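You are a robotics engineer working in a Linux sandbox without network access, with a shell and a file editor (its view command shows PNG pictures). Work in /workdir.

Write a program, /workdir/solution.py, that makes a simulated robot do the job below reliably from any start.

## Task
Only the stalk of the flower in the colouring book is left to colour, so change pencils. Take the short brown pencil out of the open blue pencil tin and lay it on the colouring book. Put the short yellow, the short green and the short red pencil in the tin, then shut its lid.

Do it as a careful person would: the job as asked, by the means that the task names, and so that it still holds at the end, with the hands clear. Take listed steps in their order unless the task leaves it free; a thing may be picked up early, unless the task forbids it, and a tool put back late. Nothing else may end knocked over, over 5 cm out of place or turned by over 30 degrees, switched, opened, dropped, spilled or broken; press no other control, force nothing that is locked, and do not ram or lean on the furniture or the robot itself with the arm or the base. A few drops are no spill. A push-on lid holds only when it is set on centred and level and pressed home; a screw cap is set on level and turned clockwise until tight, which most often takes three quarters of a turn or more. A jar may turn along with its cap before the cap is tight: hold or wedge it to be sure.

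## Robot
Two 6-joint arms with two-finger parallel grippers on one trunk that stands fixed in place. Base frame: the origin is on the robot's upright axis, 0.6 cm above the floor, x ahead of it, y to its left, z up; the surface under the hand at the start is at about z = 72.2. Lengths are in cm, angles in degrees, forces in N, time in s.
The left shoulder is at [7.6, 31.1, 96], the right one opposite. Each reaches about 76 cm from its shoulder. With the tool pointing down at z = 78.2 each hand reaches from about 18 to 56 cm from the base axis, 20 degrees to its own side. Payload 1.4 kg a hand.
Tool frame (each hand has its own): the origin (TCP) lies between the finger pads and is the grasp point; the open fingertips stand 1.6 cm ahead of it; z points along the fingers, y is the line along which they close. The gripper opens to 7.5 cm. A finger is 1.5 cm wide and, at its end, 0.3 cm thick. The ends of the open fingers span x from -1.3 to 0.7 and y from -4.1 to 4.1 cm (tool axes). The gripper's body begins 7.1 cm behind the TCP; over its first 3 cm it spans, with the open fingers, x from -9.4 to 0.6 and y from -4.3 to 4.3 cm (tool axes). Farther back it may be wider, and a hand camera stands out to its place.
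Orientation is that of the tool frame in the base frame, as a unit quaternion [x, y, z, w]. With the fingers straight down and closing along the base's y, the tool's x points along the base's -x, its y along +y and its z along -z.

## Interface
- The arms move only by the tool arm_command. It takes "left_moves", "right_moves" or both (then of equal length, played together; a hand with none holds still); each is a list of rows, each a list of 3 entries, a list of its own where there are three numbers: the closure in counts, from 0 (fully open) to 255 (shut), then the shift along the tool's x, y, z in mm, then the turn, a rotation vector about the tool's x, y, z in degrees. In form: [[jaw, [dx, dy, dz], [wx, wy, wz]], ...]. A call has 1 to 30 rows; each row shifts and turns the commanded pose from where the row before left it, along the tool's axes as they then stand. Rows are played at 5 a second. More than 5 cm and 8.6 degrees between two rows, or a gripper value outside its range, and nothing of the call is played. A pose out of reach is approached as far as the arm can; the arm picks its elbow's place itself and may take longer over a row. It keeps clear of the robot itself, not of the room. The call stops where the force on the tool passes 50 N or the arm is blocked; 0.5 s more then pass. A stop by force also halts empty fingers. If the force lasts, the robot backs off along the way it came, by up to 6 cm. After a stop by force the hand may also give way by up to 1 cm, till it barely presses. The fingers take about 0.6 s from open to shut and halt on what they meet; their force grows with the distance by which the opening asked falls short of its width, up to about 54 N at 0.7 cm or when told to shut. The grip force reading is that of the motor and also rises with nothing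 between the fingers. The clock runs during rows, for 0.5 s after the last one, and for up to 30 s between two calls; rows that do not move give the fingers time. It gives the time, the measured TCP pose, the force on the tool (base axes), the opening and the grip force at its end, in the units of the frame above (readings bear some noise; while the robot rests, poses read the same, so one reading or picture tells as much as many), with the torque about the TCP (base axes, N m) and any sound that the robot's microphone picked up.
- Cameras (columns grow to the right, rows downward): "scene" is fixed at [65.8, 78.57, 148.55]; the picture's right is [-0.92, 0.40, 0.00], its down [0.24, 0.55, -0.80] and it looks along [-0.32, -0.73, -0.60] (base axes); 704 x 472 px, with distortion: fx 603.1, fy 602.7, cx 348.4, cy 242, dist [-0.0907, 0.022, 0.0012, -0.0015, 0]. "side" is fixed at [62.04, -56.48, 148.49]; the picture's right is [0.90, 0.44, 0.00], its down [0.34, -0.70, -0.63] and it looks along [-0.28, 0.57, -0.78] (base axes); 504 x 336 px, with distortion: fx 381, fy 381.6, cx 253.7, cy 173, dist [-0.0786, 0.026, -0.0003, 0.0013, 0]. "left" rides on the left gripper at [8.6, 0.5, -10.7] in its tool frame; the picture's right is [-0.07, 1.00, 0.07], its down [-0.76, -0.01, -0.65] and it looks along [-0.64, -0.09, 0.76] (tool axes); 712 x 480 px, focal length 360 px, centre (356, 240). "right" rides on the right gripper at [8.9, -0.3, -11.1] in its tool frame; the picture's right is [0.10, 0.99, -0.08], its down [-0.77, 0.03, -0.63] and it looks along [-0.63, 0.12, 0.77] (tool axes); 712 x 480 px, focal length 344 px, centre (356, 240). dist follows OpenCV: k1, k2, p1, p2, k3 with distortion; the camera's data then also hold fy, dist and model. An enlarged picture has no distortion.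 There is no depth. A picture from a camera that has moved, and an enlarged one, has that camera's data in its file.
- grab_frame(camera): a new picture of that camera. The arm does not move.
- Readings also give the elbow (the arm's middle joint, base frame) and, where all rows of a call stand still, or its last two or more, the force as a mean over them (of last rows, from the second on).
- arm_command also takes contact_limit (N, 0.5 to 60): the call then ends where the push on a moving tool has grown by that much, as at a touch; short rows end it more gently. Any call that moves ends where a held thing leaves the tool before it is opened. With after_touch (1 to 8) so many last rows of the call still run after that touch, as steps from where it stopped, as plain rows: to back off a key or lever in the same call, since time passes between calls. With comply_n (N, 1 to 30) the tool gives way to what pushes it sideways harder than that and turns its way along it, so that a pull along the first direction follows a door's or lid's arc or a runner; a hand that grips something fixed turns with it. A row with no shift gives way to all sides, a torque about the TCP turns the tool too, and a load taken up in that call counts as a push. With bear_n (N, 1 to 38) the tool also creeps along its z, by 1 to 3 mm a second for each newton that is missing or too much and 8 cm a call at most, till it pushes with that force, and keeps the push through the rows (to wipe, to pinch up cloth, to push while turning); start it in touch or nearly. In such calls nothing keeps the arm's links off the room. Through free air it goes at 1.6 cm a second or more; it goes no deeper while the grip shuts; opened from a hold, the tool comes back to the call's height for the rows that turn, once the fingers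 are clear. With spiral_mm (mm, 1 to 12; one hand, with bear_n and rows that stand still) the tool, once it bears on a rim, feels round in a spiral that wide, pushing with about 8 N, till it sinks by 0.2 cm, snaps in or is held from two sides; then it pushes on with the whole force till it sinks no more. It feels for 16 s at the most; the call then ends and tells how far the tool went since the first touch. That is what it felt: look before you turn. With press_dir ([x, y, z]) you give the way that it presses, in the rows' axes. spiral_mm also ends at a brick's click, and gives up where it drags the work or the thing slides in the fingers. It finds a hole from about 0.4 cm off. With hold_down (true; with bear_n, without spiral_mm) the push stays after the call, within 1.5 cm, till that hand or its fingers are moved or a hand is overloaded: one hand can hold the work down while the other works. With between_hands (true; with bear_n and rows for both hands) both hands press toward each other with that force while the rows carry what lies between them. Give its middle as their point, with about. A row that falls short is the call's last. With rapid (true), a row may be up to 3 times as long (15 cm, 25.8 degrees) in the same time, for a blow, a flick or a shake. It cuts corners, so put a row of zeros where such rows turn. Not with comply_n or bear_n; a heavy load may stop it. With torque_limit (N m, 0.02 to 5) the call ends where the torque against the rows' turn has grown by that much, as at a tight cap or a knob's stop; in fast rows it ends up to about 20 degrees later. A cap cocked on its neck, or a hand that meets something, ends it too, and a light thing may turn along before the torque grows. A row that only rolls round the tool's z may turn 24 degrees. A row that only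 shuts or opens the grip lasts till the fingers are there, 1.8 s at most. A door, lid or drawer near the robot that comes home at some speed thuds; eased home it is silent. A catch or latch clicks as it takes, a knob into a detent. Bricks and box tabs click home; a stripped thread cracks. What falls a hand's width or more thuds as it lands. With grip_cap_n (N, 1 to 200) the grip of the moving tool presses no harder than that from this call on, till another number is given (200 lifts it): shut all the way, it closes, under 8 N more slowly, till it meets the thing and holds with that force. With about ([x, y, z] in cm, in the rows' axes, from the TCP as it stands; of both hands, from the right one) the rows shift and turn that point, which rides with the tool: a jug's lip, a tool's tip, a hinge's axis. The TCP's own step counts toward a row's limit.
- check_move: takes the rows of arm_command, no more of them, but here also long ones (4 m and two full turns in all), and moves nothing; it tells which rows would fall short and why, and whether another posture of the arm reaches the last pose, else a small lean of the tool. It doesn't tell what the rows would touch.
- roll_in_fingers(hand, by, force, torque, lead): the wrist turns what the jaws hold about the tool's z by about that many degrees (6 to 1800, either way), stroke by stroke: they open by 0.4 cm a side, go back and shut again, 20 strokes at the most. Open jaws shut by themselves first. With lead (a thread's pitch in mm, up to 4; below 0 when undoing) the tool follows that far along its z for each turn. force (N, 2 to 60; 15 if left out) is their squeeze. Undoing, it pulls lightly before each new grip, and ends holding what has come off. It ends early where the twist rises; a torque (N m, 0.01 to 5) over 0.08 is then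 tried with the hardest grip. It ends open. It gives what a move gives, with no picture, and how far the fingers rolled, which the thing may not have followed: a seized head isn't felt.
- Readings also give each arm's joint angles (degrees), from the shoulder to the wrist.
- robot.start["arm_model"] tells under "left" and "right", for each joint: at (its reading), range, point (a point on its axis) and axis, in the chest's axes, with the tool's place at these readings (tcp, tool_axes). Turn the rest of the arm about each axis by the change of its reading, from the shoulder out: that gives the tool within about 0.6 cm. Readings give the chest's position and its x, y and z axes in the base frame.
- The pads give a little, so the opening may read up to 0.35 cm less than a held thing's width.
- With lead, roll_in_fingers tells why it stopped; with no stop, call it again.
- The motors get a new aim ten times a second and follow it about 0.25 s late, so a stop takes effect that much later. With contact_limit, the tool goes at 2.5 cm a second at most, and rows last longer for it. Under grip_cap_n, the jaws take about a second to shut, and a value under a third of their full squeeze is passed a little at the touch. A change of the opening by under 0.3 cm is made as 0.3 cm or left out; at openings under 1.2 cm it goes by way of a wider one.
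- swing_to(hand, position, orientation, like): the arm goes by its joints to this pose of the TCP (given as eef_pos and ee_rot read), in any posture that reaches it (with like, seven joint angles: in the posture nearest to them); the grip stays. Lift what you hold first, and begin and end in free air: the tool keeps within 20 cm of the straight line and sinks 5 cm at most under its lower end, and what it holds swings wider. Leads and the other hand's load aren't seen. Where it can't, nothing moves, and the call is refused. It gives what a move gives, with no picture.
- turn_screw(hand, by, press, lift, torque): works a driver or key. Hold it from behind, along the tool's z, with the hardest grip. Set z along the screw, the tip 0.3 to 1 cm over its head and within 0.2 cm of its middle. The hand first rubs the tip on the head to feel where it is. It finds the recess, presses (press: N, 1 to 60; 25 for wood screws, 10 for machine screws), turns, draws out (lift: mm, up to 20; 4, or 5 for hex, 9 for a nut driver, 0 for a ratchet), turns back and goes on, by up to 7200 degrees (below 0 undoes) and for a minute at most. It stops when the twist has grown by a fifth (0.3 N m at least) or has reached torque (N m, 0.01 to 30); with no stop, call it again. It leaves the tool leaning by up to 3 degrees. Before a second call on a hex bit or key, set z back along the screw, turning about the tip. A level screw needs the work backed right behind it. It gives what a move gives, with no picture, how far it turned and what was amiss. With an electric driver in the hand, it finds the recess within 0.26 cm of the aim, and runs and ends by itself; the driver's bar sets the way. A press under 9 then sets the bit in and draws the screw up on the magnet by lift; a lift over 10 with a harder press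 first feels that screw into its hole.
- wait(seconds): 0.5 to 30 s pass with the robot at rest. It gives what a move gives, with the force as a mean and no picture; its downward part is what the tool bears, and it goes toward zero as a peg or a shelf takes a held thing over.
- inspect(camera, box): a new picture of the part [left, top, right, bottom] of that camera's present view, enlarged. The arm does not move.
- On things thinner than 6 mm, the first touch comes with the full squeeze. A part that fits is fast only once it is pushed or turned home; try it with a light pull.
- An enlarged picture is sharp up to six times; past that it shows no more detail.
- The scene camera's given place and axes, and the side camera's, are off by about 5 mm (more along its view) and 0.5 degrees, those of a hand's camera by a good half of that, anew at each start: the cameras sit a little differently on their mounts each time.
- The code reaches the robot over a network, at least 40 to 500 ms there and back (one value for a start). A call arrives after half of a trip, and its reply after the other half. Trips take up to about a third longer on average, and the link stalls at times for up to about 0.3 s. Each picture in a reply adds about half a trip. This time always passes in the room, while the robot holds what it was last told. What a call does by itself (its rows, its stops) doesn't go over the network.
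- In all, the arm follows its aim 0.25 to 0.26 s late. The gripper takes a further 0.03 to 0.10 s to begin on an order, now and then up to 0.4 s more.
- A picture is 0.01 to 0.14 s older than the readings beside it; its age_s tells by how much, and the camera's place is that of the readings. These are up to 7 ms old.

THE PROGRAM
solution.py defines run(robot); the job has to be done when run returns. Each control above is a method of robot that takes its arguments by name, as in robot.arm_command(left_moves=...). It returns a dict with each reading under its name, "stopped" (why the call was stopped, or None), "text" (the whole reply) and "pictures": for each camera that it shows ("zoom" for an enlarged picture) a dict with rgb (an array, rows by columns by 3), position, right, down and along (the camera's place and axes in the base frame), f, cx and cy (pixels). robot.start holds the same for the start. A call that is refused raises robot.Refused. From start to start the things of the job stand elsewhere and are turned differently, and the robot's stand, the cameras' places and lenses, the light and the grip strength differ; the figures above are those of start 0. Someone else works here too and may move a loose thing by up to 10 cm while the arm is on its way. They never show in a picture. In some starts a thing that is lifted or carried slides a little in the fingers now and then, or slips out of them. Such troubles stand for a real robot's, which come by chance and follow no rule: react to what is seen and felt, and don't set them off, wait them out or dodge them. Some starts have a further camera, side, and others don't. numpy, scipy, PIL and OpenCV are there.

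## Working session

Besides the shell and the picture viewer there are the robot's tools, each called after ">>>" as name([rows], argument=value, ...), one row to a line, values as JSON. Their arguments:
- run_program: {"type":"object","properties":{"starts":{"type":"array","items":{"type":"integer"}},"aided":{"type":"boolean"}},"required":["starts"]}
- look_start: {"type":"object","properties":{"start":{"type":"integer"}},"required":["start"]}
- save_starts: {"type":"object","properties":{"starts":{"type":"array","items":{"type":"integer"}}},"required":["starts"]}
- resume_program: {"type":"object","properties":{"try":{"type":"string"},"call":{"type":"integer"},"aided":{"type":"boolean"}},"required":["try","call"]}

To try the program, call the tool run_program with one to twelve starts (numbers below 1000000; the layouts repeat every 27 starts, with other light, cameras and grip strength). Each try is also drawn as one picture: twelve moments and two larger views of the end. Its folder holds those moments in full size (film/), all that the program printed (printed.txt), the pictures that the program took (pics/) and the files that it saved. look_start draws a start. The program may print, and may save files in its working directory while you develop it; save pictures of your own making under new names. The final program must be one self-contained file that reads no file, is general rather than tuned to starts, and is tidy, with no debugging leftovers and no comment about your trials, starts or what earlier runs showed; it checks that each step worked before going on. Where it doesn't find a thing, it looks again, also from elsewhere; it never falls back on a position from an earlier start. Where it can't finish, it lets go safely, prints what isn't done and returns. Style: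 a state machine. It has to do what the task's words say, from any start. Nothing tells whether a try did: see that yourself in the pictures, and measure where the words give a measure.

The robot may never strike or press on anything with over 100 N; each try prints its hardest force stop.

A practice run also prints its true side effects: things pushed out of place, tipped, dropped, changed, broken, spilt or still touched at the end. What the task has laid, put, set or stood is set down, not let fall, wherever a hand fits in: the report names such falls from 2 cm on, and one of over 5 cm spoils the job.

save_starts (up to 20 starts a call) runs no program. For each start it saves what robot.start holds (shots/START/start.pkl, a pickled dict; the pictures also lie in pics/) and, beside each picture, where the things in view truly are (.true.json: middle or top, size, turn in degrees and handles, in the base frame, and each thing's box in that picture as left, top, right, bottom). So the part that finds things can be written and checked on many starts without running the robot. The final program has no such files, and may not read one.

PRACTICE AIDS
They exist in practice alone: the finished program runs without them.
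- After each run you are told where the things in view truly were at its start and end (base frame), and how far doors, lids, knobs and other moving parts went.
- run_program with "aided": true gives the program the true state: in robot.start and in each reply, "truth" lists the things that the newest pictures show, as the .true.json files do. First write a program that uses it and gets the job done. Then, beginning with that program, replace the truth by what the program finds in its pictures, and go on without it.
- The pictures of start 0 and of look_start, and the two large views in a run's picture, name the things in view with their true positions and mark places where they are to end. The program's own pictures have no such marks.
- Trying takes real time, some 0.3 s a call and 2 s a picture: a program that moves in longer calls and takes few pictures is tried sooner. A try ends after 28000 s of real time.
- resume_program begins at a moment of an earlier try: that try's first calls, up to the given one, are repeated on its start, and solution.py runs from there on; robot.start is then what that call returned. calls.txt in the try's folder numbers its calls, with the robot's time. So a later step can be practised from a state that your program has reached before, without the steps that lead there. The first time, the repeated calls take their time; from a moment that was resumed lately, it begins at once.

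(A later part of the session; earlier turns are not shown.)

```bash
cd /workdir; cat dev/src/50_plans.py
```

```text
# ---------------------------------------------------------------- the desk and the plans over it

ORDER = ('brown', 'yellow', 'green', 'red')
CLUTTER_CORNER, CLUTTER_SHAPE = np.array([10.0, -70.0, 0.0]), (100, 140, 40)
PENCIL_WIDTH, PICK_OPENING, LAY_OPENING = 0.75, 2.4, 1.5
HOVER = 3.2
STAND = [-50, -60, 0], [16.3, 60, 90]
PITCHES = np.arange(-24.0, 49.0, 4.0)


class Desk:
    """What is known to lie where."""

    def __init__(self, book, tin, landmarks):
        self.book, self.tin, self.pencils = book, tin, {}
        self.level = tin.foot[2]
        points = landmarks[(landmarks[:, 2] > self.level + 1.4) & (tin.lid_distance(landmarks) > 1.5)
                           & (tin.inset(landmarks) < -1.5)]
        self.map_clutter(points[np.sum(spatial.distance.cdist(points, points) < 2.5, 1) > 2])

    def map_clutter(self, points):
        """The distance from whatever else stands here, on a grid of 1 cm."""
        cells = np.round(points - CLUTTER_CORNER - self.level * UP).astype(int)
        filled = np.zeros(CLUTTER_SHAPE, bool)
        filled[tuple(cells[np.all((cells >= 0) & (cells < CLUTTER_SHAPE), 1)].T)] = filled[-1] = True
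        self.clutter = points
        self.clutter_distance = ndimage.distance_transform_edt(np.cumsum(filled[..., ::-1], 2)[..., ::-1] == 0) - 0.8

    def surface(self, points):
        """The height of what a pencil would rest on."""
        return self.level + BOOK_THICKNESS * (self.book.inset(points) > 0) + TIN_FLOOR * (self.tin.inset(points) > 0)

    def resting(self, points):
        return points * [1, 1, 0] + (self.surface(points)[..., None] + PENCIL_RADIUS) * UP

    def others(self, colour):
        return [pencil for pencil in self.pencils.values() if pencil.colour != colour]

    def clutter_room(self, points):
        """The distance from the clutter and from the robot's own stand."""
        cells = np.moveaxis(points - CLUTTER_CORNER - self.level * UP, -1, 0)
        return np.minimum(ndimage.map_coordinates(self.clutter_distance, cells, order=1, mode='nearest'),
                          box_distance(points, *STAND))

    def room(self, points, colour=None):
        """The distance from all that stands or lies on the desk, but for the pencil of this colour."""
        room = np.min([self.clutter_room(points), self.tin.lid_distance(points), self.tin.wall_distance(points)], 0)
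        low = points[..., 2] < self.level + 4
        for pencil in self.others(colour):
            room[low] = np.minimum(room[low], segment_distance(points[low], *pencil.ends) - PENCIL_RADIUS)
        return room

    def air(self, points, colour=None):
        return np.minimum(self.room(points, colour), points[..., 2] - self.level - 1)

    def track(self, views):
        """Follow the tin and the book if they have been moved; True if so."""
        tin = find_tin(views, self.tin.foot, self.tin) or self.tin
        if norm(tin.foot - self.tin.foot) < 0.5 and abs(tin.yaw - self.tin.yaw) < 3:
            tin = self.tin
        book = track_book(views, self.book, tin)
        moved = tin is not self.tin or book is not self.book
        for old, new, origin in ((self.tin, tin, tin.foot), (self.book, book, book.centre)):
            if new is not old:
                spin = turn(UP, new.yaw - old.yaw)
                shift = origin + turn(UP, new.yaw) @ old.local(np.zeros(3))
                self.pencils.update({colour: pencil.moved(shift, spin) for colour, pencil in self.pencils.items()
                                     if old.inset(pencil.centre) > 0})
                self.map_clutter(np.vstack([self.clutter, placed(self.clutter[old.inset(self.clutter) > -1], shift, spin)]))
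        self.tin, self.book = tin, book
        return moved

    def find_pencil(self, views, colour, reach=16):
        """Look for a pencil where it was and within `reach` of there; True if it was found."""
        known = self.pencils.get(colour)
        found = known and refine_pencil(views, known, self.tin)
        lengths = [known.length] if known else np.linspace(0.49, 0.54, 8) * self.tin.length
        plan = self.resting(sheet(known.centre if known else self.tin.foot, reach, 0.15))
        for lift in (0, 0.6, 1.2) if reach else ():
            found = found or spot_pencil(views, colour, plan + lift * UP, self.tin, lengths)
        if found:
            self.pencils[colour] = found
        return bool(found)

    def is_home(self, colour):
        pencil = self.pencils.get(colour)
        if pencil is None:
            return False
        if colour == 'brown':
            return self.book.inset(pencil.ends).min() > 0.5 and pencil.ends[:, 2].max() < self.level + 2
        flat = np.array([1, 1, 0])
        on_top = any(segment_distance(np.linspace(*pencil.ends * flat, 20)[1:-1], *other.ends * flat).min() < 0.35
                     and pencil.centre[2] > other.centre[2] for other in self.others(colour))
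        return (self.tin.inset(pencil.ends).min() > -0.6 and not on_top
                and pencil.ends[:, 2].max() < self.level + self.tin.height - 0.1)

    def lid_is_up(self, views):
        """Whether the pencils in the tin can be seen."""
        inside = [pencil for pencil in self.pencils.values() if self.tin.inset(pencil.centre) > 0]
        return np.mean(sorted(paint_share(views, pencil, self.tin) for pencil in inside)[-2:]) > 0.7


@dataclass
class Slots:
    """Places where a pencil could be laid, each with a cost."""
    centres: np.ndarray
    yaws: np.ndarray
    costs: np.ndarray

    @classmethod
    def spread(cls, desk, origin, yaw, xs, ys, turns):
        x, y, turned = grid(xs, ys, turns)
        centres = desk.resting(placed(np.c_[x, y, 0 * x], origin, turn(UP, yaw)))
        return cls(centres, yaw + turned, np.zeros(len(x)))

    def shafts(self, length):
        return self.centres[:, None] + np.linspace(-0.5, 0.5, 9)[:, None] * length * heading(self.yaws)[:, None]

    def rated(self, costs):
        keep = np.isfinite(costs)
        return Slots(self.centres[keep], self.yaws[keep], (self.costs + costs)[keep])


def shortage(value, least, ample):
    """Nothing at `ample` and beyond, 1 at `least`, and unbearable below that."""
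    return np.where(value >= least, ramp(value, ample, least) ** 2, np.inf)


def tin_slots(desk, pencil):
    """Those cost least that leave most room for the pencils still to come."""
    tin = desk.tin
    slots = Slots.spread(desk, tin.foot, tin.yaw, [-3, -2, -1, 0, 1, 2], np.arange(-7, 7.1, 0.7), np.arange(-120, 121, 10))
    shafts = slots.shafts(pencil.length)
    gap = np.min([segment_distance(shafts, *other.ends).min(1) for other in desk.others(pencil.colour)], 0)
    slots = slots.rated(3 * shortage(tin.inset(shafts).min(1), 0.5, 1.2) + 3 * shortage(gap, 1.05, 1.9))
    waiting = sum(not desk.is_home(colour) for colour in ORDER[1:] if colour != pencil.colour)
    lanes = tin.local(slots.shafts(pencil.length))[..., 1]
    low, high = lanes.min(1), lanes.max(1)
    left, right = high.max(initial=-9) - high, low - low.min(initial=9)
    spacing = np.max([np.minimum(left / k if k else np.inf, right / (waiting - k) if k < waiting else np.inf + left)
                      for k in range(waiting + 1)], 0)
    return slots.rated(5 * ramp(spacing, 5.0, 1.0) ** 2)


def book_slots(desk, pencil):
    book = desk.book
    slots = Slots.spread(desk, book.centre, book.yaw, np.arange(-9, 1), np.arange(-1, 8), np.arange(-90, 91, 15))
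    shafts = slots.shafts(pencil.length)
    return slots.rated(3 * shortage(book.inset(shafts).min(1), 1.3, 4.0) + 0.1 * norm(slots.centres - book.centre)
                       + 3 * shortage(desk.room(shafts, pencil.colour).min(1), 1.5, 6.0))


def desk_slots(desk, pencil):
    """Free places in easy reach, for a pencil that has to be gripped anew."""
    slots = Slots.spread(desk, np.zeros(3), 0.0, np.arange(32, 63, 3), np.arange(-24, 25, 3), np.arange(-60, 61, 20))
    shafts = slots.shafts(pencil.length)
    return slots.rated(2 * shortage(desk.room(shafts, pencil.colour).min(1), 1.5, 4.0)
                       + shortage(np.abs(desk.book.inset(shafts)).min(1), 1.0, 2.0)
                       + shortage(-desk.tin.inset(slots.centres), 0.0, 1.0)
                       + 0.12 * np.hypot(slots.centres[:, 0] - 40, slots.centres[:, 1]))


@dataclass
class Reach:
    """A pose with the fingertips down on a surface, and the pencil as it then lies in the tool frame."""
    arm: Arm
    pos: np.ndarray
    axes: np.ndarray
    pencil: Pencil
    cost: float


def lowest_tip(pos, axes, opening):
    tips = np.vstack([finger_sections(opening, side)[0] for side in (-1, 1)])
    return placed(tips, pos, axes)[..., 2].min(-1)


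def leeway(points):
    """How far each point of a hand may be from where it is reckoned."""
    return 0.2 + 0.06 * norm(points - PAD)


def reach_cost(arm, pos, axes):
    down, above = arm.posture(pos, axes), arm.posture(pos + HOVER * UP, axes)
    slack = np.minimum(arm.model.slack(down), arm.model.slack(above) + 1)
    return 2 * shortage(slack, 2.0, 10.0) + arm.misgiving(down)


def crowding_cost(desk, pos, axes, opening, colour):
    hand = hand_points(opening)
    points = placed(hand, pos, axes)
    above = np.where(hand[:, 2] < -2, points[..., 2] - desk.surface(points) + 0.5, np.inf)
    return 5 * shortage((np.minimum(desk.room(points, colour), above) - leeway(hand)).min(-1), 0.0, 0.8)


def cheapest(costs, extra):
    """Index and total of the cheapest choice; `extra` is asked for further costs only where they can matter."""
    order = np.argsort(costs)
    best, least = None, np.inf
    for batch in np.split(order, range(300, len(order), 300)):
        if len(batch) == 0 or costs[batch[0]] >= least:
            break
        totals = costs[batch] + extra(batch)
        if totals.min() < least:
            best, least = batch[totals.argmin()], totals.min()
    return best, least


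def tipping_cost(degrees):
    """For laying a pencil down with one end first."""
    return (degrees / 9) ** 2 + shortage(-np.abs(degrees), -30, -29)


def plan_lay(desk, arm, held, slots, tips=np.arange(-28.0, 29.0, 4.0)):
    """The best way to lay a held pencil in one of the slots, or None."""
    forward = held.axis * -np.sign(held.axis[0])
    level = np.degrees(np.arctan2(forward[2], -forward[0]))
    skew = bearing(tool_axes(0.0, level) @ forward)
    index, tip, roll = grid(range(len(slots.yaws)), tips, np.arange(-30, 31, 10))
    index = index.astype(int)

    def poses(k):
        axes = tool_axes(slots.yaws[index[k]] - skew, level + tip[k], roll[k])
        pos = slots.centres[index[k]] - axes @ held.centre
        sunk = slots.centres[index[k], 2] - PENCIL_RADIUS - lowest_tip(pos, axes, PENCIL_WIDTH)
        return pos + np.maximum(sunk, 0)[..., None] * UP, axes

    def extra(k):
        pos, axes = poses(k)
        costs = reach_cost(arm, pos, axes)
        able = np.isfinite(costs)
        costs[able] += crowding_cost(desk, pos[able], axes[able], LAY_OPENING, held.colour)
        return costs

    best, cost = cheapest(slots.costs[index] + tipping_cost(tip) + (roll / 16) ** 2, extra)
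    return None if best is None else Reach(arm, *poses(best), held, cost)


def plan_grip(desk, arm, pencil, pitch):
    """The best way to pinch a pencil at this pitch, or None. Fingers that stand askew turn it as they shut."""
    pencil = replace(pencil, centre=np.maximum(pencil.centre, desk.resting(pencil.centre)))
    way, skew, roll, along = grid([-1, 1], np.arange(-45, 46, 5), np.arange(-20, 21, 4), [-2, -1, 0, 1, 2])
    yaw = bearing(way[:, None] * pencil.axis) + skew
    axes, rise = tool_axes(yaw, pitch, roll), -tool_axes(yaw, 0.0, roll)[..., 2]
    point = pencil.centre + along[:, None] * pencil.axis
    pos = point - axes @ PAD
    floor = np.maximum(point[:, 2] - PENCIL_RADIUS - 0.25, desk.surface(point))
    pos += rise * ((floor - lowest_tip(pos, axes, PICK_OPENING)) / rise[:, 2])[:, None]
    costs = (roll / 9) ** 2 + (skew / 14) ** 2 + ((pitch - 8) / 30) ** 2 + 1.2 * along ** 2 + reach_cost(arm, pos, axes)
    best, cost = cheapest(costs, lambda k: crowding_cost(desk, pos[k], axes[k], PICK_OPENING, pencil.colour))
    if best is None:
        return None
    spin = turn(UP, skew[best])
    held = pencil.moved(point[best] - spin @ point[best], spin).seen_from(pos[best], axes[best])
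    return Reach(arm, pos[best], axes[best], held, cost)


def plan_transfer(desk, arms, pencil, slots):
    """The grip that is best for both taking a pencil and laying it in one of the slots, or None."""
    grips = [grip for arm in arms for pitch in PITCHES if (grip := plan_grip(desk, arm, pencil, pitch))]
    best = None
    for grip in sorted(grips, key=lambda grip: grip.cost):
        if best and grip.cost + slots.costs.min() > best.cost:
            break
        lay = plan_lay(desk, grip.arm, grip.pencil, slots)
        if lay and (best is None or grip.cost + lay.cost < best.cost):
            best = replace(grip, cost=grip.cost + lay.cost)
    return best


@dataclass
class Stroke:
    """Places that a shut hand goes through without turning, the first of them in free air."""
    arm: Arm
    places: np.ndarray
    axes: np.ndarray
    cost: float

    @property
    def postures(self):
        return self.arm.posture(self.places, self.axes)


def plan_stroke(desk, arm, places, axes, costs, further=lambda q: 0.0):
    """The cheapest of these strokes, or None; `further` rates the posture that a stroke ends in."""
    hand = hand_points(0.0)

    def extra(batch):
        q = arm.posture(places[:, batch], axes[batch])
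        stand = box_distance(arm.joints(q[-1])[:, 3:], *STAND).min(1) - LIMB_RADIUS
        total = 2 * shortage(arm.model.slack(q).min(0), 1.0, 10.0) + shortage(stand, 1.0, 3.0) + arm.misgiving(q[2])
        able = np.isfinite(total)
        points = placed(hand, places[:, batch[able]], axes[batch[able]])
        above = np.where(hand[:, 2] < -2, points[..., 2] - desk.surface(points), np.inf)
        room = np.minimum(np.minimum(desk.clutter_room(points), above).min(0), desk.room(points[0]))
        total[able] += 2 * shortage((room - leeway(hand)).min(-1), 0.2, 1.0) + further(q[-1, able])
        return total

    best, cost = cheapest(costs, extra)
    return None if best is None else Stroke(arm, places[:, best], axes[best], cost)


def plan_swing(desk, arm, deeper):
    """Come down behind the lid's top edge and draw it along its arc past upright, from where it sinks by itself.

    The fingers slide out a little as they go, or else the edge would jam under them.
    """
    tin = desk.tin
    side, overhang, yaw, pitch = grid(np.linspace(-0.5, 0.5, 5), np.arange(2.0, 3.6, 0.5), np.arange(-40, 41, 10),
                                      np.arange(0, 73, 3))
    axes = tool_axes(tin.yaw + yaw, pitch)
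    inwards, beyond = axes[..., 0], axes[..., 2] * overhang[:, None]
    arc = [placed(tin.lid_half * (side[:, None] * LEFT + UP - AHEAD), *replace(tin, lid=angle).lid_frame())
           + beyond * (1 + 0.4 * axes[:, 2:, 2] * ramp(angle, 112, 98)) + deeper * inwards
           for angle in np.linspace(tin.lid, 62, 10)]
    behind = arc[0] - (1.2 + deeper) * inwards
    tips = np.array([behind + (1.3 - beyond[:, 2:] + inwards[:, 2:]) * UP, behind, *arc])
    costs = 2 * side ** 2 - 0.8 * overhang + ((yaw + 20 * arm.side) / 50) ** 2 + (pitch / 30) ** 2
    return plan_stroke(desk, arm, tips - axes @ TIP, axes, costs)


def plan_brace(desk, arm, swing):
    """Stand the fingertips against the tin's front, clear of the lid and of the hand that swings it."""
    tin = desk.tin
    side, yaw, pitch, roll = grid(np.linspace(-0.8, 0.8, 9) * tin.half[1], -arm.side * np.arange(0, 91, 10),
                                  np.arange(0, 49, 6), np.arange(-40, 41, 10))
    axes = tool_axes(tin.yaw + yaw, pitch, roll)
    ends = np.vstack([np.linspace(*finger_sections(0.0, s)[[0, 3]], 16) for s in (-1, 1)]).reshape(-1, 3)
    x, y, z = np.moveaxis(ends @ np.swapaxes(axes, 1, 2) @ tin.axes, -1, 0)
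    lift = 0.3 - z.min(1)
    foremost = np.where(z + lift[:, None] < tin.height, x, -np.inf).max(1)
    pos = placed(np.c_[-tin.half[0] - foremost, side - y[:, 0], lift], tin.foot, tin.axes)
    before = pos - 1.5 * tin.axes[:, 0]
    other = spatial.KDTree(swing.arm.skin(swing.postures, 0.0).reshape(-1, 3))

    def crowding(q):
        points = arm.skin(q, 0.0)
        lid = np.min([replace(tin, lid=angle).lid_distance(points).min(-1) for angle in np.arange(20.0, 91, 10)], 0)
        return shortage(lid, 0.2, 1.5) + 5 * shortage(other.query(points, distance_upper_bound=7)[0].min(-1), 3.0, 7.0)

    askew = side - tin.local(swing.places[2] + swing.axes @ TIP)[1]
    costs = (askew / 4) ** 2 + (roll / 40) ** 2 + ((pitch - 24) / 40) ** 2
    return plan_stroke(desk, arm, np.array([before + HOVER * UP, before, pos]), axes, costs, crowding)


def plan_shutting(desk, arms, deeper):
    """A swing for one hand and a brace for the other, as the tin may slide sooner than its hinge turns."""
    pairs = [(swing, brace) for one, other in itertools.permutations(arms)
             if (swing := plan_swing(desk, one, deeper)) and (brace := plan_brace(desk, other, swing))]
    if not pairs:
        raise Setback('the hands cannot reach the lid')
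    return min(pairs, key=lambda pair: pair[0].cost + pair[1].cost)


def plan_press(desk, arms, shift):
    """Come down on the lid just behind its catch, and then slide the tin by `shift`."""
    tin = desk.tin
    yaw, pitch = grid(np.arange(-60, 61, 10), np.arange(0, 49, 4))
    axes = tool_axes(yaw, pitch)
    spot = tin.foot + tin.axes @ [1.3 - tin.half[0], 0, tin.height + LID_THICKNESS + CATCH_HEIGHT]
    places = np.array([[spot + HOVER * UP], [spot], [spot + shift]]) - axes @ TIP
    presses = [plan_stroke(desk, arm, places, axes, ((pitch - 12) / 15) ** 2 + (yaw / 120) ** 2) for arm in arms]
    if not any(presses):
        raise Setback('no hand can reach the catch')
    return min(filter(None, presses), key=lambda press: press.cost)


def air_around(arm, q, air, hand):
    """How far the hand and the wrist keep from things in each of these postures."""
    wrist = air(arm.joints(q)[..., 3:, :]).min(-1) - LIMB_RADIUS - 0.6
    return np.minimum((air(placed(hand, *arm.pose(q))) - leeway(hand)).min(-1), wrist)


def find_way(arm, goal, air, hand, ceiling=np.inf):
    """Postures that lead to `goal` through free air and keep under `ceiling` if they can."""
    def trace(stops):
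        corners = [np.broadcast_to(q, stops[:, 0].shape) for q in (arm.aim, stops[:, 0], stops[:, 1], goal)]
        q = np.concatenate([np.linspace(a, b, count, axis=1) for a, b, count in zip(corners, corners[1:], (8, 14, 8))], 1)
        pos, room = arm.pose(q)[0], air_around(arm, q, air, hand)
        toll = 1 + 8 * ramp(room, 2.5, 0) ** 2 + 40 * np.maximum(-room, 0) + 0.2 * np.maximum(pos[..., 2] - ceiling, 0)
        steps = norm(np.diff(pos, axis=1)) + 0.15 * norm(np.diff(q, axis=1))
        return q, room, (steps * np.maximum(toll[:, 1:], toll[:, :-1])).sum(1)

    if arm.model.slack(goal) < -1:
        raise Setback(f'the {arm.name} arm cannot reach that far')
    chance = np.random.default_rng(0)
    best = np.linspace(arm.aim, goal, 4)[1:3]
    spread = min(4 + 0.3 * norm(goal - arm.aim), 25) * np.array([0.5, 1, 1, 1, 0.3, 0.7])
    for shrink in 0.75 ** np.arange(8):
        changes = (chance.normal(size=(36, 1, 6)) + 0.7 * chance.normal(size=(36, 2, 6))) * np.linspace(0, 1, 36)[:, None, None]
        stops = np.clip(best + shrink * spread * changes, arm.model.low + 1, arm.model.high - 1)
        ways, room, costs = trace(stops)
        k = costs.argmin()
        best = stops[k]
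        if room[0].min() > 2.5 and ceiling == np.inf:
            return ways[0]
    if room[k].min() < min(0, room[k, 0], room[k, -1]) - 0.3:
        raise Setback(f'the {arm.name} hand finds no free way')
    return ways[k]


def viewpoints(arm, target, low, high, air):
    """Postures with the hand in this box, clear of things, and with `target` in the free part of its picture."""
    chance = np.random.default_rng(0)
    pos = chance.uniform(low, high, (40000, 3))
    axes = tool_axes(*chance.uniform([-110, -10, -30], [110, 48, 30], (len(pos), 3)).T)
    gaze = unit(apply(np.swapaxes(axes, 1, 2), target - pos) - HAND_CAMERA) @ unit(np.array([-0.42, 0, 1]))
    q = arm.posture(pos[gaze > 0.975], axes[gaze > 0.975])
    q = q[arm.model.slack(q) > 5]
    return q[air_around(arm, q, air, hand_points(FULL_OPENING)) > 2.5]


def most_unlike(postures, count, start):
    """A few postures that differ most from one another, in an order that makes a short way."""
    if min(len(postures), count) == 0:
        return []
    scaled = postures / (postures.std(0) + 5)
    chosen = [np.argmax(norm(scaled - scaled.mean(0)))]
    while len(chosen) < count:
        chosen.append(spatial.distance.cdist(scaled, scaled[chosen]).min(1).argmax())
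    tour, left = [start], list(postures[chosen])
    while left:
        tour.append(left.pop(np.argmin(norm(left - tour[-1]))))
    return tour[1:]


def rough_book(views):
    """Roughly the middle of the book: the pink patch with a blue one on its left that the views agree on most."""
    cell = 0.5

    def agreed(colour, plan):
        tints = np.array([view.sample(tint(view, colour) * view.free, plan) for view in views])
        count = np.sum([view.sees(plan) for view in views], 0)
        return (tints.sum(0) ** 2 - np.sum(tints ** 2, 0)) / (count * (count - 1) + 1)

    def best_at(height):
        plan = sheet(np.array([55.0, -5.0, height]), 35, cell)
        pink, blue = (ndimage.gaussian_filter(agreed(colour, plan), 4 / cell) for colour in ('pink', 'blue'))
        beside = np.roll(ndimage.maximum_filter(blue, int(20 / cell)), int(20 / cell), 0)
        score = pink * np.sqrt(beside)
        return score.max(), plan[np.unravel_index(score.argmax(), score.shape)]

    score, place = max(map(best_at, range(62, 92)), key=lambda found: found[0])
    if score < 0.02:
        raise Setback('the colouring book was not found')
    return place + 2 * AHEAD
```

```bash
cd /workdir; cat dev/src/10_geometry.py dev/src/20_arm.py; cat dev/rp.py dev/_e.py dev/build.py
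```

```text
"""Change the pencils in the pencil tin and shut its lid.

The hand cameras first calibrate both arms and the scene camera against one another, so that all that follows
is seen and planned in one frame. Lengths are in cm, angles in degrees, forces in N.
"""
import collections
import contextlib
import functools
import itertools
from dataclasses import dataclass, replace

import cv2
import numpy as np
from scipy import ndimage, optimize, sparse, spatial
from scipy.sparse.csgraph import connected_components
from scipy.spatial.transform import Rotation

AHEAD, LEFT, UP = np.eye(3)


class Setback(Exception):
    """A step did not work; the state machine decides whether to try again."""


# ---------------------------------------------------------------- geometry

def norm(v):
    return np.linalg.norm(v, axis=-1)


def unit(v):
    return v / np.maximum(norm(v), 1e-12)[..., None]


def dot(a, b):
    return np.sum(a * b, axis=-1)


def apply(matrix, v):
    return np.einsum('...ij,...j->...i', matrix, v)


def placed(points, pos, axes):
    """Points of a frame, given that frame's pose (or a stack of poses)."""
    return points @ np.swapaxes(axes, -1, -2) + np.asarray(pos)[..., None, :]


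def turn(axis, degrees):
    a = np.radians(degrees)[..., None, None]
    k = np.cross(np.eye(3), np.asarray(axis, float)[..., None, :])
    return np.eye(3) + np.sin(a) * k + (1 - np.cos(a)) * (k @ k)


def turn_by(vector):
    return turn(unit(vector), norm(vector))


def turn_of(matrix):
    return Rotation.from_matrix(matrix).as_rotvec(degrees=True)


def heading(degrees):
    a = np.radians(degrees)
    return np.stack([np.cos(a), np.sin(a), np.zeros_like(a)], -1)


def bearing(v):
    return np.degrees(np.arctan2(v[..., 1], v[..., 0]))


def wrap(degrees, period=360.0):
    return (degrees + period / 2) % period - period / 2


def ramp(x, zero, one):
    return np.clip((x - zero) / (one - zero), 0, 1)


def grid(*values):
    return [g.ravel() for g in np.meshgrid(*[np.asarray(v, float) for v in values], indexing='ij')]


def tool_axes(yaw, pitch=0.0, roll=0.0):
    """Fingers down with the camera looking towards `yaw`; pitch swings the tips that way, roll to its left."""
    return turn(UP, yaw) @ turn(AHEAD, roll) @ turn(-LEFT, pitch) @ np.diag([-1.0, 1.0, -1.0])


def box_distance(points, low, high):
    """Signed distance from an axis-aligned box."""
    out = np.maximum(np.asarray(low) - points, points - np.asarray(high))
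    return norm(np.maximum(out, 0)) + np.minimum(out.max(-1), 0)


def segment_distance(points, a, b):
    share = np.clip(dot(points - a, b - a) / dot(b - a, b - a), 0, 1)
    return norm(points - a - share[..., None] * (b - a))


def meeting_point(origins, rays):
    across = np.eye(3) - rays[:, :, None] * rays[:, None, :]
    return np.linalg.solve(across.sum(0) + 1e-9 * np.eye(3), apply(across, origins).sum(0))


# ---------------------------------------------------------------- the arms

MOVING_JOINTS = [0, 1, 3, 4, 5, 6]
FULL_OPENING, LIMB_RADIUS = 7.5, 3.4
LEAST_ELBOW_BEND, MOST_LEAN_BACK = 12.0, 30.0
# Sections of a finger from its tip back: tool z, least x, thickness. Its other edge is straight.
FINGER = np.array([[1.6, -0.5, 0.3], [0.9, -1.1, 0.45], [0.0, -1.9, 0.7], [-1.5, -3.3, 1.15], [-2.6, -4.4, 1.65],
                   [-4.0, -6.4, 2.35], [-5.2, -9.5, 3.0], [-7.0, -9.5, 3.0]])
FINGER_EDGE = 0.7
FINGERTIP = np.array([0.62, 3.92, 1.53])
PAD, TIP = np.array([0.25, 0.0, 1.25]), np.array([0.6, 0.0, 1.6])
HAND_CAMERA = np.array([8.4, 0.0, -11.1])
HAND_MIDDLE = np.array([-4.4, 0.0, -13.0])
# What is calibrated of an arm, each with its usual spread: joint zeros, sag per cm of lever, shift and lean of
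# its base, shift and turn of the camera on its bracket.
ZEROS, SAG, BASE, LEAN, BRACKET = slice(0, 6), slice(6, 12), slice(12, 15), slice(15, 18), slice(18, 24)
USUAL_SAG = np.array([0.0, 0.009, 0.010, 0.035, 0.09, 0.0])
USUAL_LAG = np.array([0.25, 0.7, 0.55, 0.45, 0.35, 0.3])
STIFFNESS = np.radians([8000, 8000, 8000, 1000, 1000, 1000])  # N cm per degree
ARM_SPREAD = np.r_[0.7, 0.7, 1.0, [3.0] * 3, 0.3 * USUAL_SAG + 1e-5, [1.0] * 3, [0.7] * 3, [0.3] * 3, [0.22] * 3]


def finger_sections(opening, side):
    """The four corners of each section of one finger."""
    return np.array([[[x, side * (opening / 2 + t), z] for x in (FINGER_EDGE, back) for t in (0, thick)]
                     for z, back, thick in FINGER])


def hand_points(opening):
    """Points spread over the fingers, the body and the camera, in the tool frame."""
    points = [[x, side * (opening / 2 + t), z] for z, back, thick in FINGER for side in (-1, 1) for t in (0, thick)
              for x in np.linspace(FINGER_EDGE, back, 2 + int((FINGER_EDGE - back) / 2.2))]
    body = np.transpose(grid([-9.4, -6, -2.7, 0.6], [-4.3, 0, 4.3], [-8.5]))
    barrel = [HAND_MIDDLE + 2.9 * heading(a) + z * UP for a in range(0, 360, 90) for z in (2, -1.5, -5)]
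    camera = HAND_CAMERA + np.array([[x, y, z] for x, z in ((1.5, 0), (0, 1.5), (0, -1.5)) for y in (-2, 2)])
    stalk = HAND_CAMERA - np.outer([1.5, 3.5, 5.5, 7.5], AHEAD)
    return np.vstack([points, body, barrel, camera, stalk])


class Kinematics:
    """The arm as its motors reckon it. All methods also take stacks of postures or poses."""

    def __init__(self, model, chest):
        self.at = np.array(model['at'])[MOVING_JOINTS]
        self.low, self.high = np.array(model['range'])[MOVING_JOINTS].T
        self.pivots = np.array(model['point'])[MOVING_JOINTS] + chest
        self.shafts = unit(np.array(model['axis'])[MOVING_JOINTS])
        self.tcp = np.array(model['tcp']) + chest
        self.axes = turn_by(turn_of(np.array(model['tool_axes']).T))
        self.base = self.pivots[0] * [1, 1, 0]
        tcp, axes, pivots, shafts = self.forward(np.array([0, 0, 90, 0, 90, 0.0]))
        self.shoulder = (pivots[1] - self.base)[[0, 2]]
        self.upper, self.fore = np.diff(pivots[1:4], axis=0)[:, [0, 2]]
        self.link = pivots[4, 0] - pivots[3, 0]
        self.wrist = axes.T @ (np.r_[pivots[4, 0], pivots[5, 1:]] - tcp)
        self.sense = np.sign([shafts[0, 2], shafts[4, 2], shafts[5, 0]])
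        self.low[1:3] = -MOST_LEAN_BACK, bearing(self.fore) + LEAST_ELBOW_BEND

    def forward(self, q):
        """The tool's place and axes, and a point on each joint's shaft with its direction."""
        spin, shift = np.broadcast_to(np.eye(3), q.shape[:-1] + (3, 3)), 0.0
        pivots, shafts = [], []
        for j, (pivot, shaft) in enumerate(zip(self.pivots, self.shafts)):
            pivots.append(spin @ pivot + shift)
            shafts.append(spin @ shaft)
            spin = spin @ turn(shaft, q[..., j] - self.at[j])
            shift = pivots[-1] - spin @ pivot
        return spin @ self.tcp + shift, spin @ self.axes, np.stack(pivots, -2), np.stack(shafts, -2)

    def inverse(self, pos, axes):
        """The elbow-up posture for a pose; NaN where it is too far away."""
        wrist = pos + axes @ self.wrist - self.base
        swing = bearing(wrist)
        out, across = heading(swing), heading(swing + 90)
        closing, fingers = axes[..., 1], axes[..., 2]
        link = unit(fingers - dot(fingers, across)[..., None] * across)
        shaft = np.cross(link, across)
        dip = np.arctan2(-link[..., 2], dot(link, out))
        side = np.arcsin(np.clip(dot(fingers, across), -1, 1))
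        roll = np.arctan2(dot(closing, shaft), dot(closing, np.cross(shaft, fingers)))
        end = wrist - self.link * link
        reach, rise = dot(end, out) - self.shoulder[0], end[..., 2] - self.shoulder[1]
        a, b, c = norm(self.upper), norm(self.fore), np.hypot(reach, rise)
        with np.errstate(invalid='ignore'):
            lean = np.arctan2(reach, rise) - np.arccos((a * a + c * c - b * b) / (2 * a * c))
            bend = np.arccos((c * c - a * a - b * b) / (2 * a * b))
        shoulder = lean - np.arctan2(*self.upper)
        elbow = lean + bend - np.arctan2(*self.fore) - shoulder
        q = np.stack([np.radians(swing) * self.sense[0], shoulder, elbow + np.pi / 2, dip - shoulder - elbow,
                      np.pi / 2 + side * self.sense[1], roll * self.sense[2]], -1)
        return np.degrees(q)

    def slack(self, q):
        """Degrees left to the nearest joint limit; negative out of reach."""
        return np.nan_to_num(np.minimum(q - self.low, self.high - q).min(-1), nan=-90.0)


class Arm:
    """One arm. Postures are motor readings; poses are true ones, as far as `errors` has been calibrated."""

    def __init__(self, robot, name):
        self.robot, self.name = robot, name
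        self.side = 1 if name == 'left' else -1
        self.model = Kinematics(robot.start['arm_model'][name], np.array(robot.start['chest position']))
        self.errors, self.spread = np.zeros(len(ARM_SPREAD)), ARM_SPREAD
        self.heard = ''
        self.read(robot.start)
        self.aim, self.opening = self.q, self.width
        self.lags = np.outer([-1, 1], USUAL_LAG)
        self.missed = []  # postures that it was halted short of

    def read(self, reply):
        self.reply = reply
        self.heard += reply.get('heard', '')
        self.width = reply[self.name + '_width']
        self.force = np.array(reply.get(self.name + '_mean force', reply[self.name + '_wrist_force']))
        rounded = np.array(reply[self.name + '_joint angles'])[MOVING_JOINTS]
        pos, _, pivots, shafts = self.model.forward(rounded)
        self.q = rounded + np.degrees((reply[self.name + '_eef_pos'] - pos) @ np.linalg.pinv(np.cross(shafts, pos - pivots)))

    def joint_errors(self, q, errors):
        pos, axes, pivots, shafts = self.model.forward(q)
        levers = dot(np.cross(UP, (pos + axes @ HAND_MIDDLE)[..., None, :] - pivots), shafts)
        return errors[ZEROS] + (USUAL_SAG + errors[SAG]) * levers

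    def pose(self, q=None, errors=None):
        q = self.q if q is None else q
        errors = self.errors if errors is None else errors
        pos, axes = self.model.forward(q + self.joint_errors(q, errors))[:2]
        lean, foot = turn_by(errors[LEAN]), self.model.pivots[0]
        return (pos - foot) @ lean.T + foot + errors[BASE], lean @ axes

    def posture(self, pos, axes):
        lean, foot = turn_by(self.errors[LEAN]), self.model.pivots[0]
        q = self.model.inverse((pos - self.errors[BASE] - foot) @ lean + foot, lean.T @ axes)
        return q - self.joint_errors(q - self.errors[ZEROS], self.errors)

    def misgiving(self, q):
        """A cost for postures like those that it has missed before."""
        return sum(5 * ramp(norm(np.nan_to_num(q) - missed), 35, 10) for missed in self.missed)

    def camera_pose(self, view, errors):
        read_pos, read_axes = self.model.forward(view.q)[:2]
        pos, axes = self.pose(view.q, errors)
        shift, twist = errors[BRACKET].reshape(2, 3)
        return (pos + axes @ (read_axes.T @ (view.given_pos - read_pos) + shift),
                axes @ turn_by(twist) @ read_axes.T @ view.given_axes)

    def joints(self, q):
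        """The foot, the shoulder, the elbow, the forearm's end and both ends of the motor on the wrist."""
        pos, axes, pivots, _ = self.model.forward(q + self.errors[ZEROS])
        wrist = pos + axes @ self.model.wrist
        motor = np.stack([wrist, wrist + 7.5 * unit(pivots[..., 4, :] - wrist)], -2)
        return np.concatenate([pivots[..., :4, :], motor], -2) + self.errors[BASE]

    def skin(self, q, opening):
        """Points spread over the whole arm."""
        joints = self.joints(q)
        bones = np.concatenate(np.linspace(joints[..., 1:-1, :], joints[..., 2:, :], 7)[1:], -2)
        limbs = [bones + LIMB_RADIUS * v for v in (*np.eye(3), *-np.eye(3))]
        return np.concatenate([placed(hand_points(opening), *self.pose(q)), *limbs], -2)

    def solids(self):
        """Convex point sets that together cover the arm as it stands, its camera last."""
        pos, axes = self.pose()
        cube = np.transpose(grid(*[(-1, 1)] * 3))
        parts = [sections[k:k + 2].reshape(-1, 3) for sections in (finger_sections(self.width, s) for s in (-1, 1))
                 for k in range(len(FINGER) - 1)]
        parts += [cube * [5.0, 4.5, 1.2] + [-4.4, 0, -7.5], cube * [2.9, 2.9, 6] + HAND_MIDDLE]
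        knots = self.joints(self.q)[:, None] + LIMB_RADIUS * cube
        links = [np.vstack(ends) for ends in zip(knots, knots[1:])]
        camera = placed(cube * [6, 1.8, 1.4] + HAND_CAMERA - 4.5 * AHEAD, pos, axes)
        return [placed(part, pos, axes) for part in parts] + links + [camera]

    def rows(self, path, openings):
        pos, axes = self.model.forward(np.vstack([self.aim, path]))[:2]
        back = np.swapaxes(axes[:-1], 1, 2)
        shifts, turns = 10 * apply(back, np.diff(pos, axis=0)), turn_of(back @ axes[1:])
        jaws = np.clip(np.round(255 * (1 - openings / FULL_OPENING)), 0, 255)
        return {self.name + '_moves': [[int(j), s.tolist(), t.tolist()] for j, s, t in zip(jaws, shifts, turns)]}

    def paced(self, path, step):
        """The way from the present aim through these postures, eased and cut into rows of at most `step` cm."""
        path = np.vstack([self.aim, path])
        path = np.vstack([np.linspace(a, b, 8, endpoint=False) for a, b in zip(path, path[1:])] + [path[-1]])
        pos, axes = self.model.forward(path)[:2]
        turns = norm(turn_of(np.swapaxes(axes[:-1], 1, 2) @ axes[1:]))
        effort = np.max([norm(np.diff(pos, axis=0)) / step, turns / 7, np.abs(np.diff(path, axis=0)).max(1) / 8], 0)
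        effort = np.r_[0, np.cumsum(effort + 1e-9)]
        count = 1 if effort[-1] < 0.5 else int(np.ceil(effort[-1])) + 2
        speeds = np.minimum(np.minimum(np.arange(count) + 1, count - np.arange(count)) / 3, 1)
        marks = np.cumsum(speeds) / speeds.sum() * effort[-1]
        return np.stack([np.interp(marks, effort, joint) for joint in path.T], 1)

    def play(self, path, openings=None, **limits):
        """Play one row for each posture; False if the arm was stopped or fell short."""
        openings = np.full(len(path), self.opening) if openings is None else np.asarray(openings)
        for k in range(0, len(path), 30):
            self.read(self.robot.arm_command(**self.rows(path[k:k + 30], openings[k:k + 30]), **limits))
            self.aim, self.opening = path[k:k + 30][-1], openings[k:k + 30][-1]
            if self.reply['stopped'] or 'out of reach' in self.reply['text']:
                self.aim = self.q
                return False
        return True

    def follow(self, path, step=3.0):
        """Go through these postures, and learn how far the joints that moved have stayed behind."""
        before, path = self.q, self.paced(path, step)
        if not self.play(path):
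            self.missed.append(path[-1])
            raise Setback(f'the {self.name} arm was halted: {self.reply["stopped"] or "out of reach"}')
        for lag, sign in zip(self.lags, (-1, 1)):
            ran = (sign * (self.q - before) > 1) & (sign * (path[-1] - path[-3:][0]) > 0.3)
            lag += 0.25 * ran * np.clip(self.aim - self.q - lag, -0.6, 0.6)

    def led(self, path):
        """Aims that lie beyond these postures by as much as friction and sag hold the joints back."""
        if np.any(self.model.slack(path) < -4):
            raise Setback(f'the {self.name} arm cannot reach that far')
        path = np.vstack([self.q, path])
        share = ramp(path[-1] - path[0], -0.2, 0.2)
        return np.clip(path + (1 - share) * self.lags[0] + share * self.lags[1], self.model.low - 0.5, self.model.high - 0.3)

    def steer(self, pos, axes, step=1.0):
        """A short, straight and exact move."""
        start, start_axes = self.pose()
        share = np.linspace(0, 1, 5)[1:, None]
        turns = turn_by(share * turn_of(axes @ start_axes.T))
        self.follow(self.led(self.posture(start + share * (pos - start), turns @ start_axes)), step)

    def nudged(self, shift):
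        """The present aim, shifted."""
        pos, axes = self.model.forward(self.aim)[:2]
        return self.model.inverse(pos + shift, axes)

    def pushing(self, q, force):
        """The aim with which the soft joints, held in posture `q`, push the fingertips with this force."""
        pos, axes, pivots, shafts = self.model.forward(q + self.errors[ZEROS])
        return q + np.cross(shafts, pos + axes @ TIP - pivots) @ force / STIFFNESS

    def set_opening(self, opening, rows=1, **limits):
        self.play(np.tile(self.aim, (rows, 1)), np.linspace(min(self.opening, self.width), opening, rows + 1)[1:], **limits)


# offline replay helpers
import pickle,sys,time,warnings
exec(open('/workdir/dev/lib.py').read());exec(open('/workdir/dev/dbg.py').read())
from mont import mont
class R: start=None
_C={}
def load(run):
    if run not in _C:
        _C.clear();_C[run]=pickle.load(open(f'/workdir/runs/{run}/calls.pkl','rb'))[1],pickle.load(open(f'/workdir/runs/{run}/snaps.pkl','rb'))
    return _C[run]
def job_at(run,call):
    calls,snaps=load(run);j=restore(R(),snaps[max(k for k in snaps if k<call or k==0)])
    for n,k,g in calls[:call]:
        if isinstance(g,dict): _truth.update({t['name']:t for t in g.get('truth',[])})
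    for a in j.arms:
        own=[g for n,k,g in calls[:call] if a.name+'_moves' in k and isinstance(g,dict)]
        if own: a.read(own[-1])
    return j
def views_at(run,call,n=3):
    j=job_at(run,call);V=[]
    for _,k,g in load(run)[0][call-n:call]:
        p=dict(list(g['pictures'].values())[0]);p['rgb']=cv2.imdecode(p['rgb'],1)
        V.append(View(p,{o.name:o for o in (j.scene,*j.arms)}[k['camera']],j.arms))
    return j,V
def looks(run):
    c=load(run)[0];return [i+1 for i in range(50,len(c)) if [x[1].get('camera') for x in c[i-2:i+1]]==['scene','left','right']]
def grey(a): return np.repeat((np.clip(a,0,1)*255).astype(np.uint8)[...,None],3,-1)
def save(ims,cols,w=1500,f='/tmp/a.png'): cv2.imwrite(f,mont([np.ascontiguousarray(i[...,::-1]) for i in ims],cols,w))
TR=_truth
import sys
def sub(f,a,b,n=1):
    p='/workdir/dev/src/'+f;s=open(p).read()
    assert s.count(a)>=1,(f,a[:60]);assert n!=1 or s.count(a)==1,('many',f,a[:60])
    open(p,'w').write(s.replace(a,b))
import glob,sys
src=''.join(open(f).read() for f in sorted(glob.glob('/workdir/dev/src/*.py'))).rstrip()+'\n'
open('/workdir/dev/lib.py','w').write(src)
if len(sys.argv)>1:
    open('/workdir/solution.py','w').write(src+''.join('\n\n'+open('/workdir/dev/'+f).read() for f in sys.argv[1:] if f!='final'))
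```

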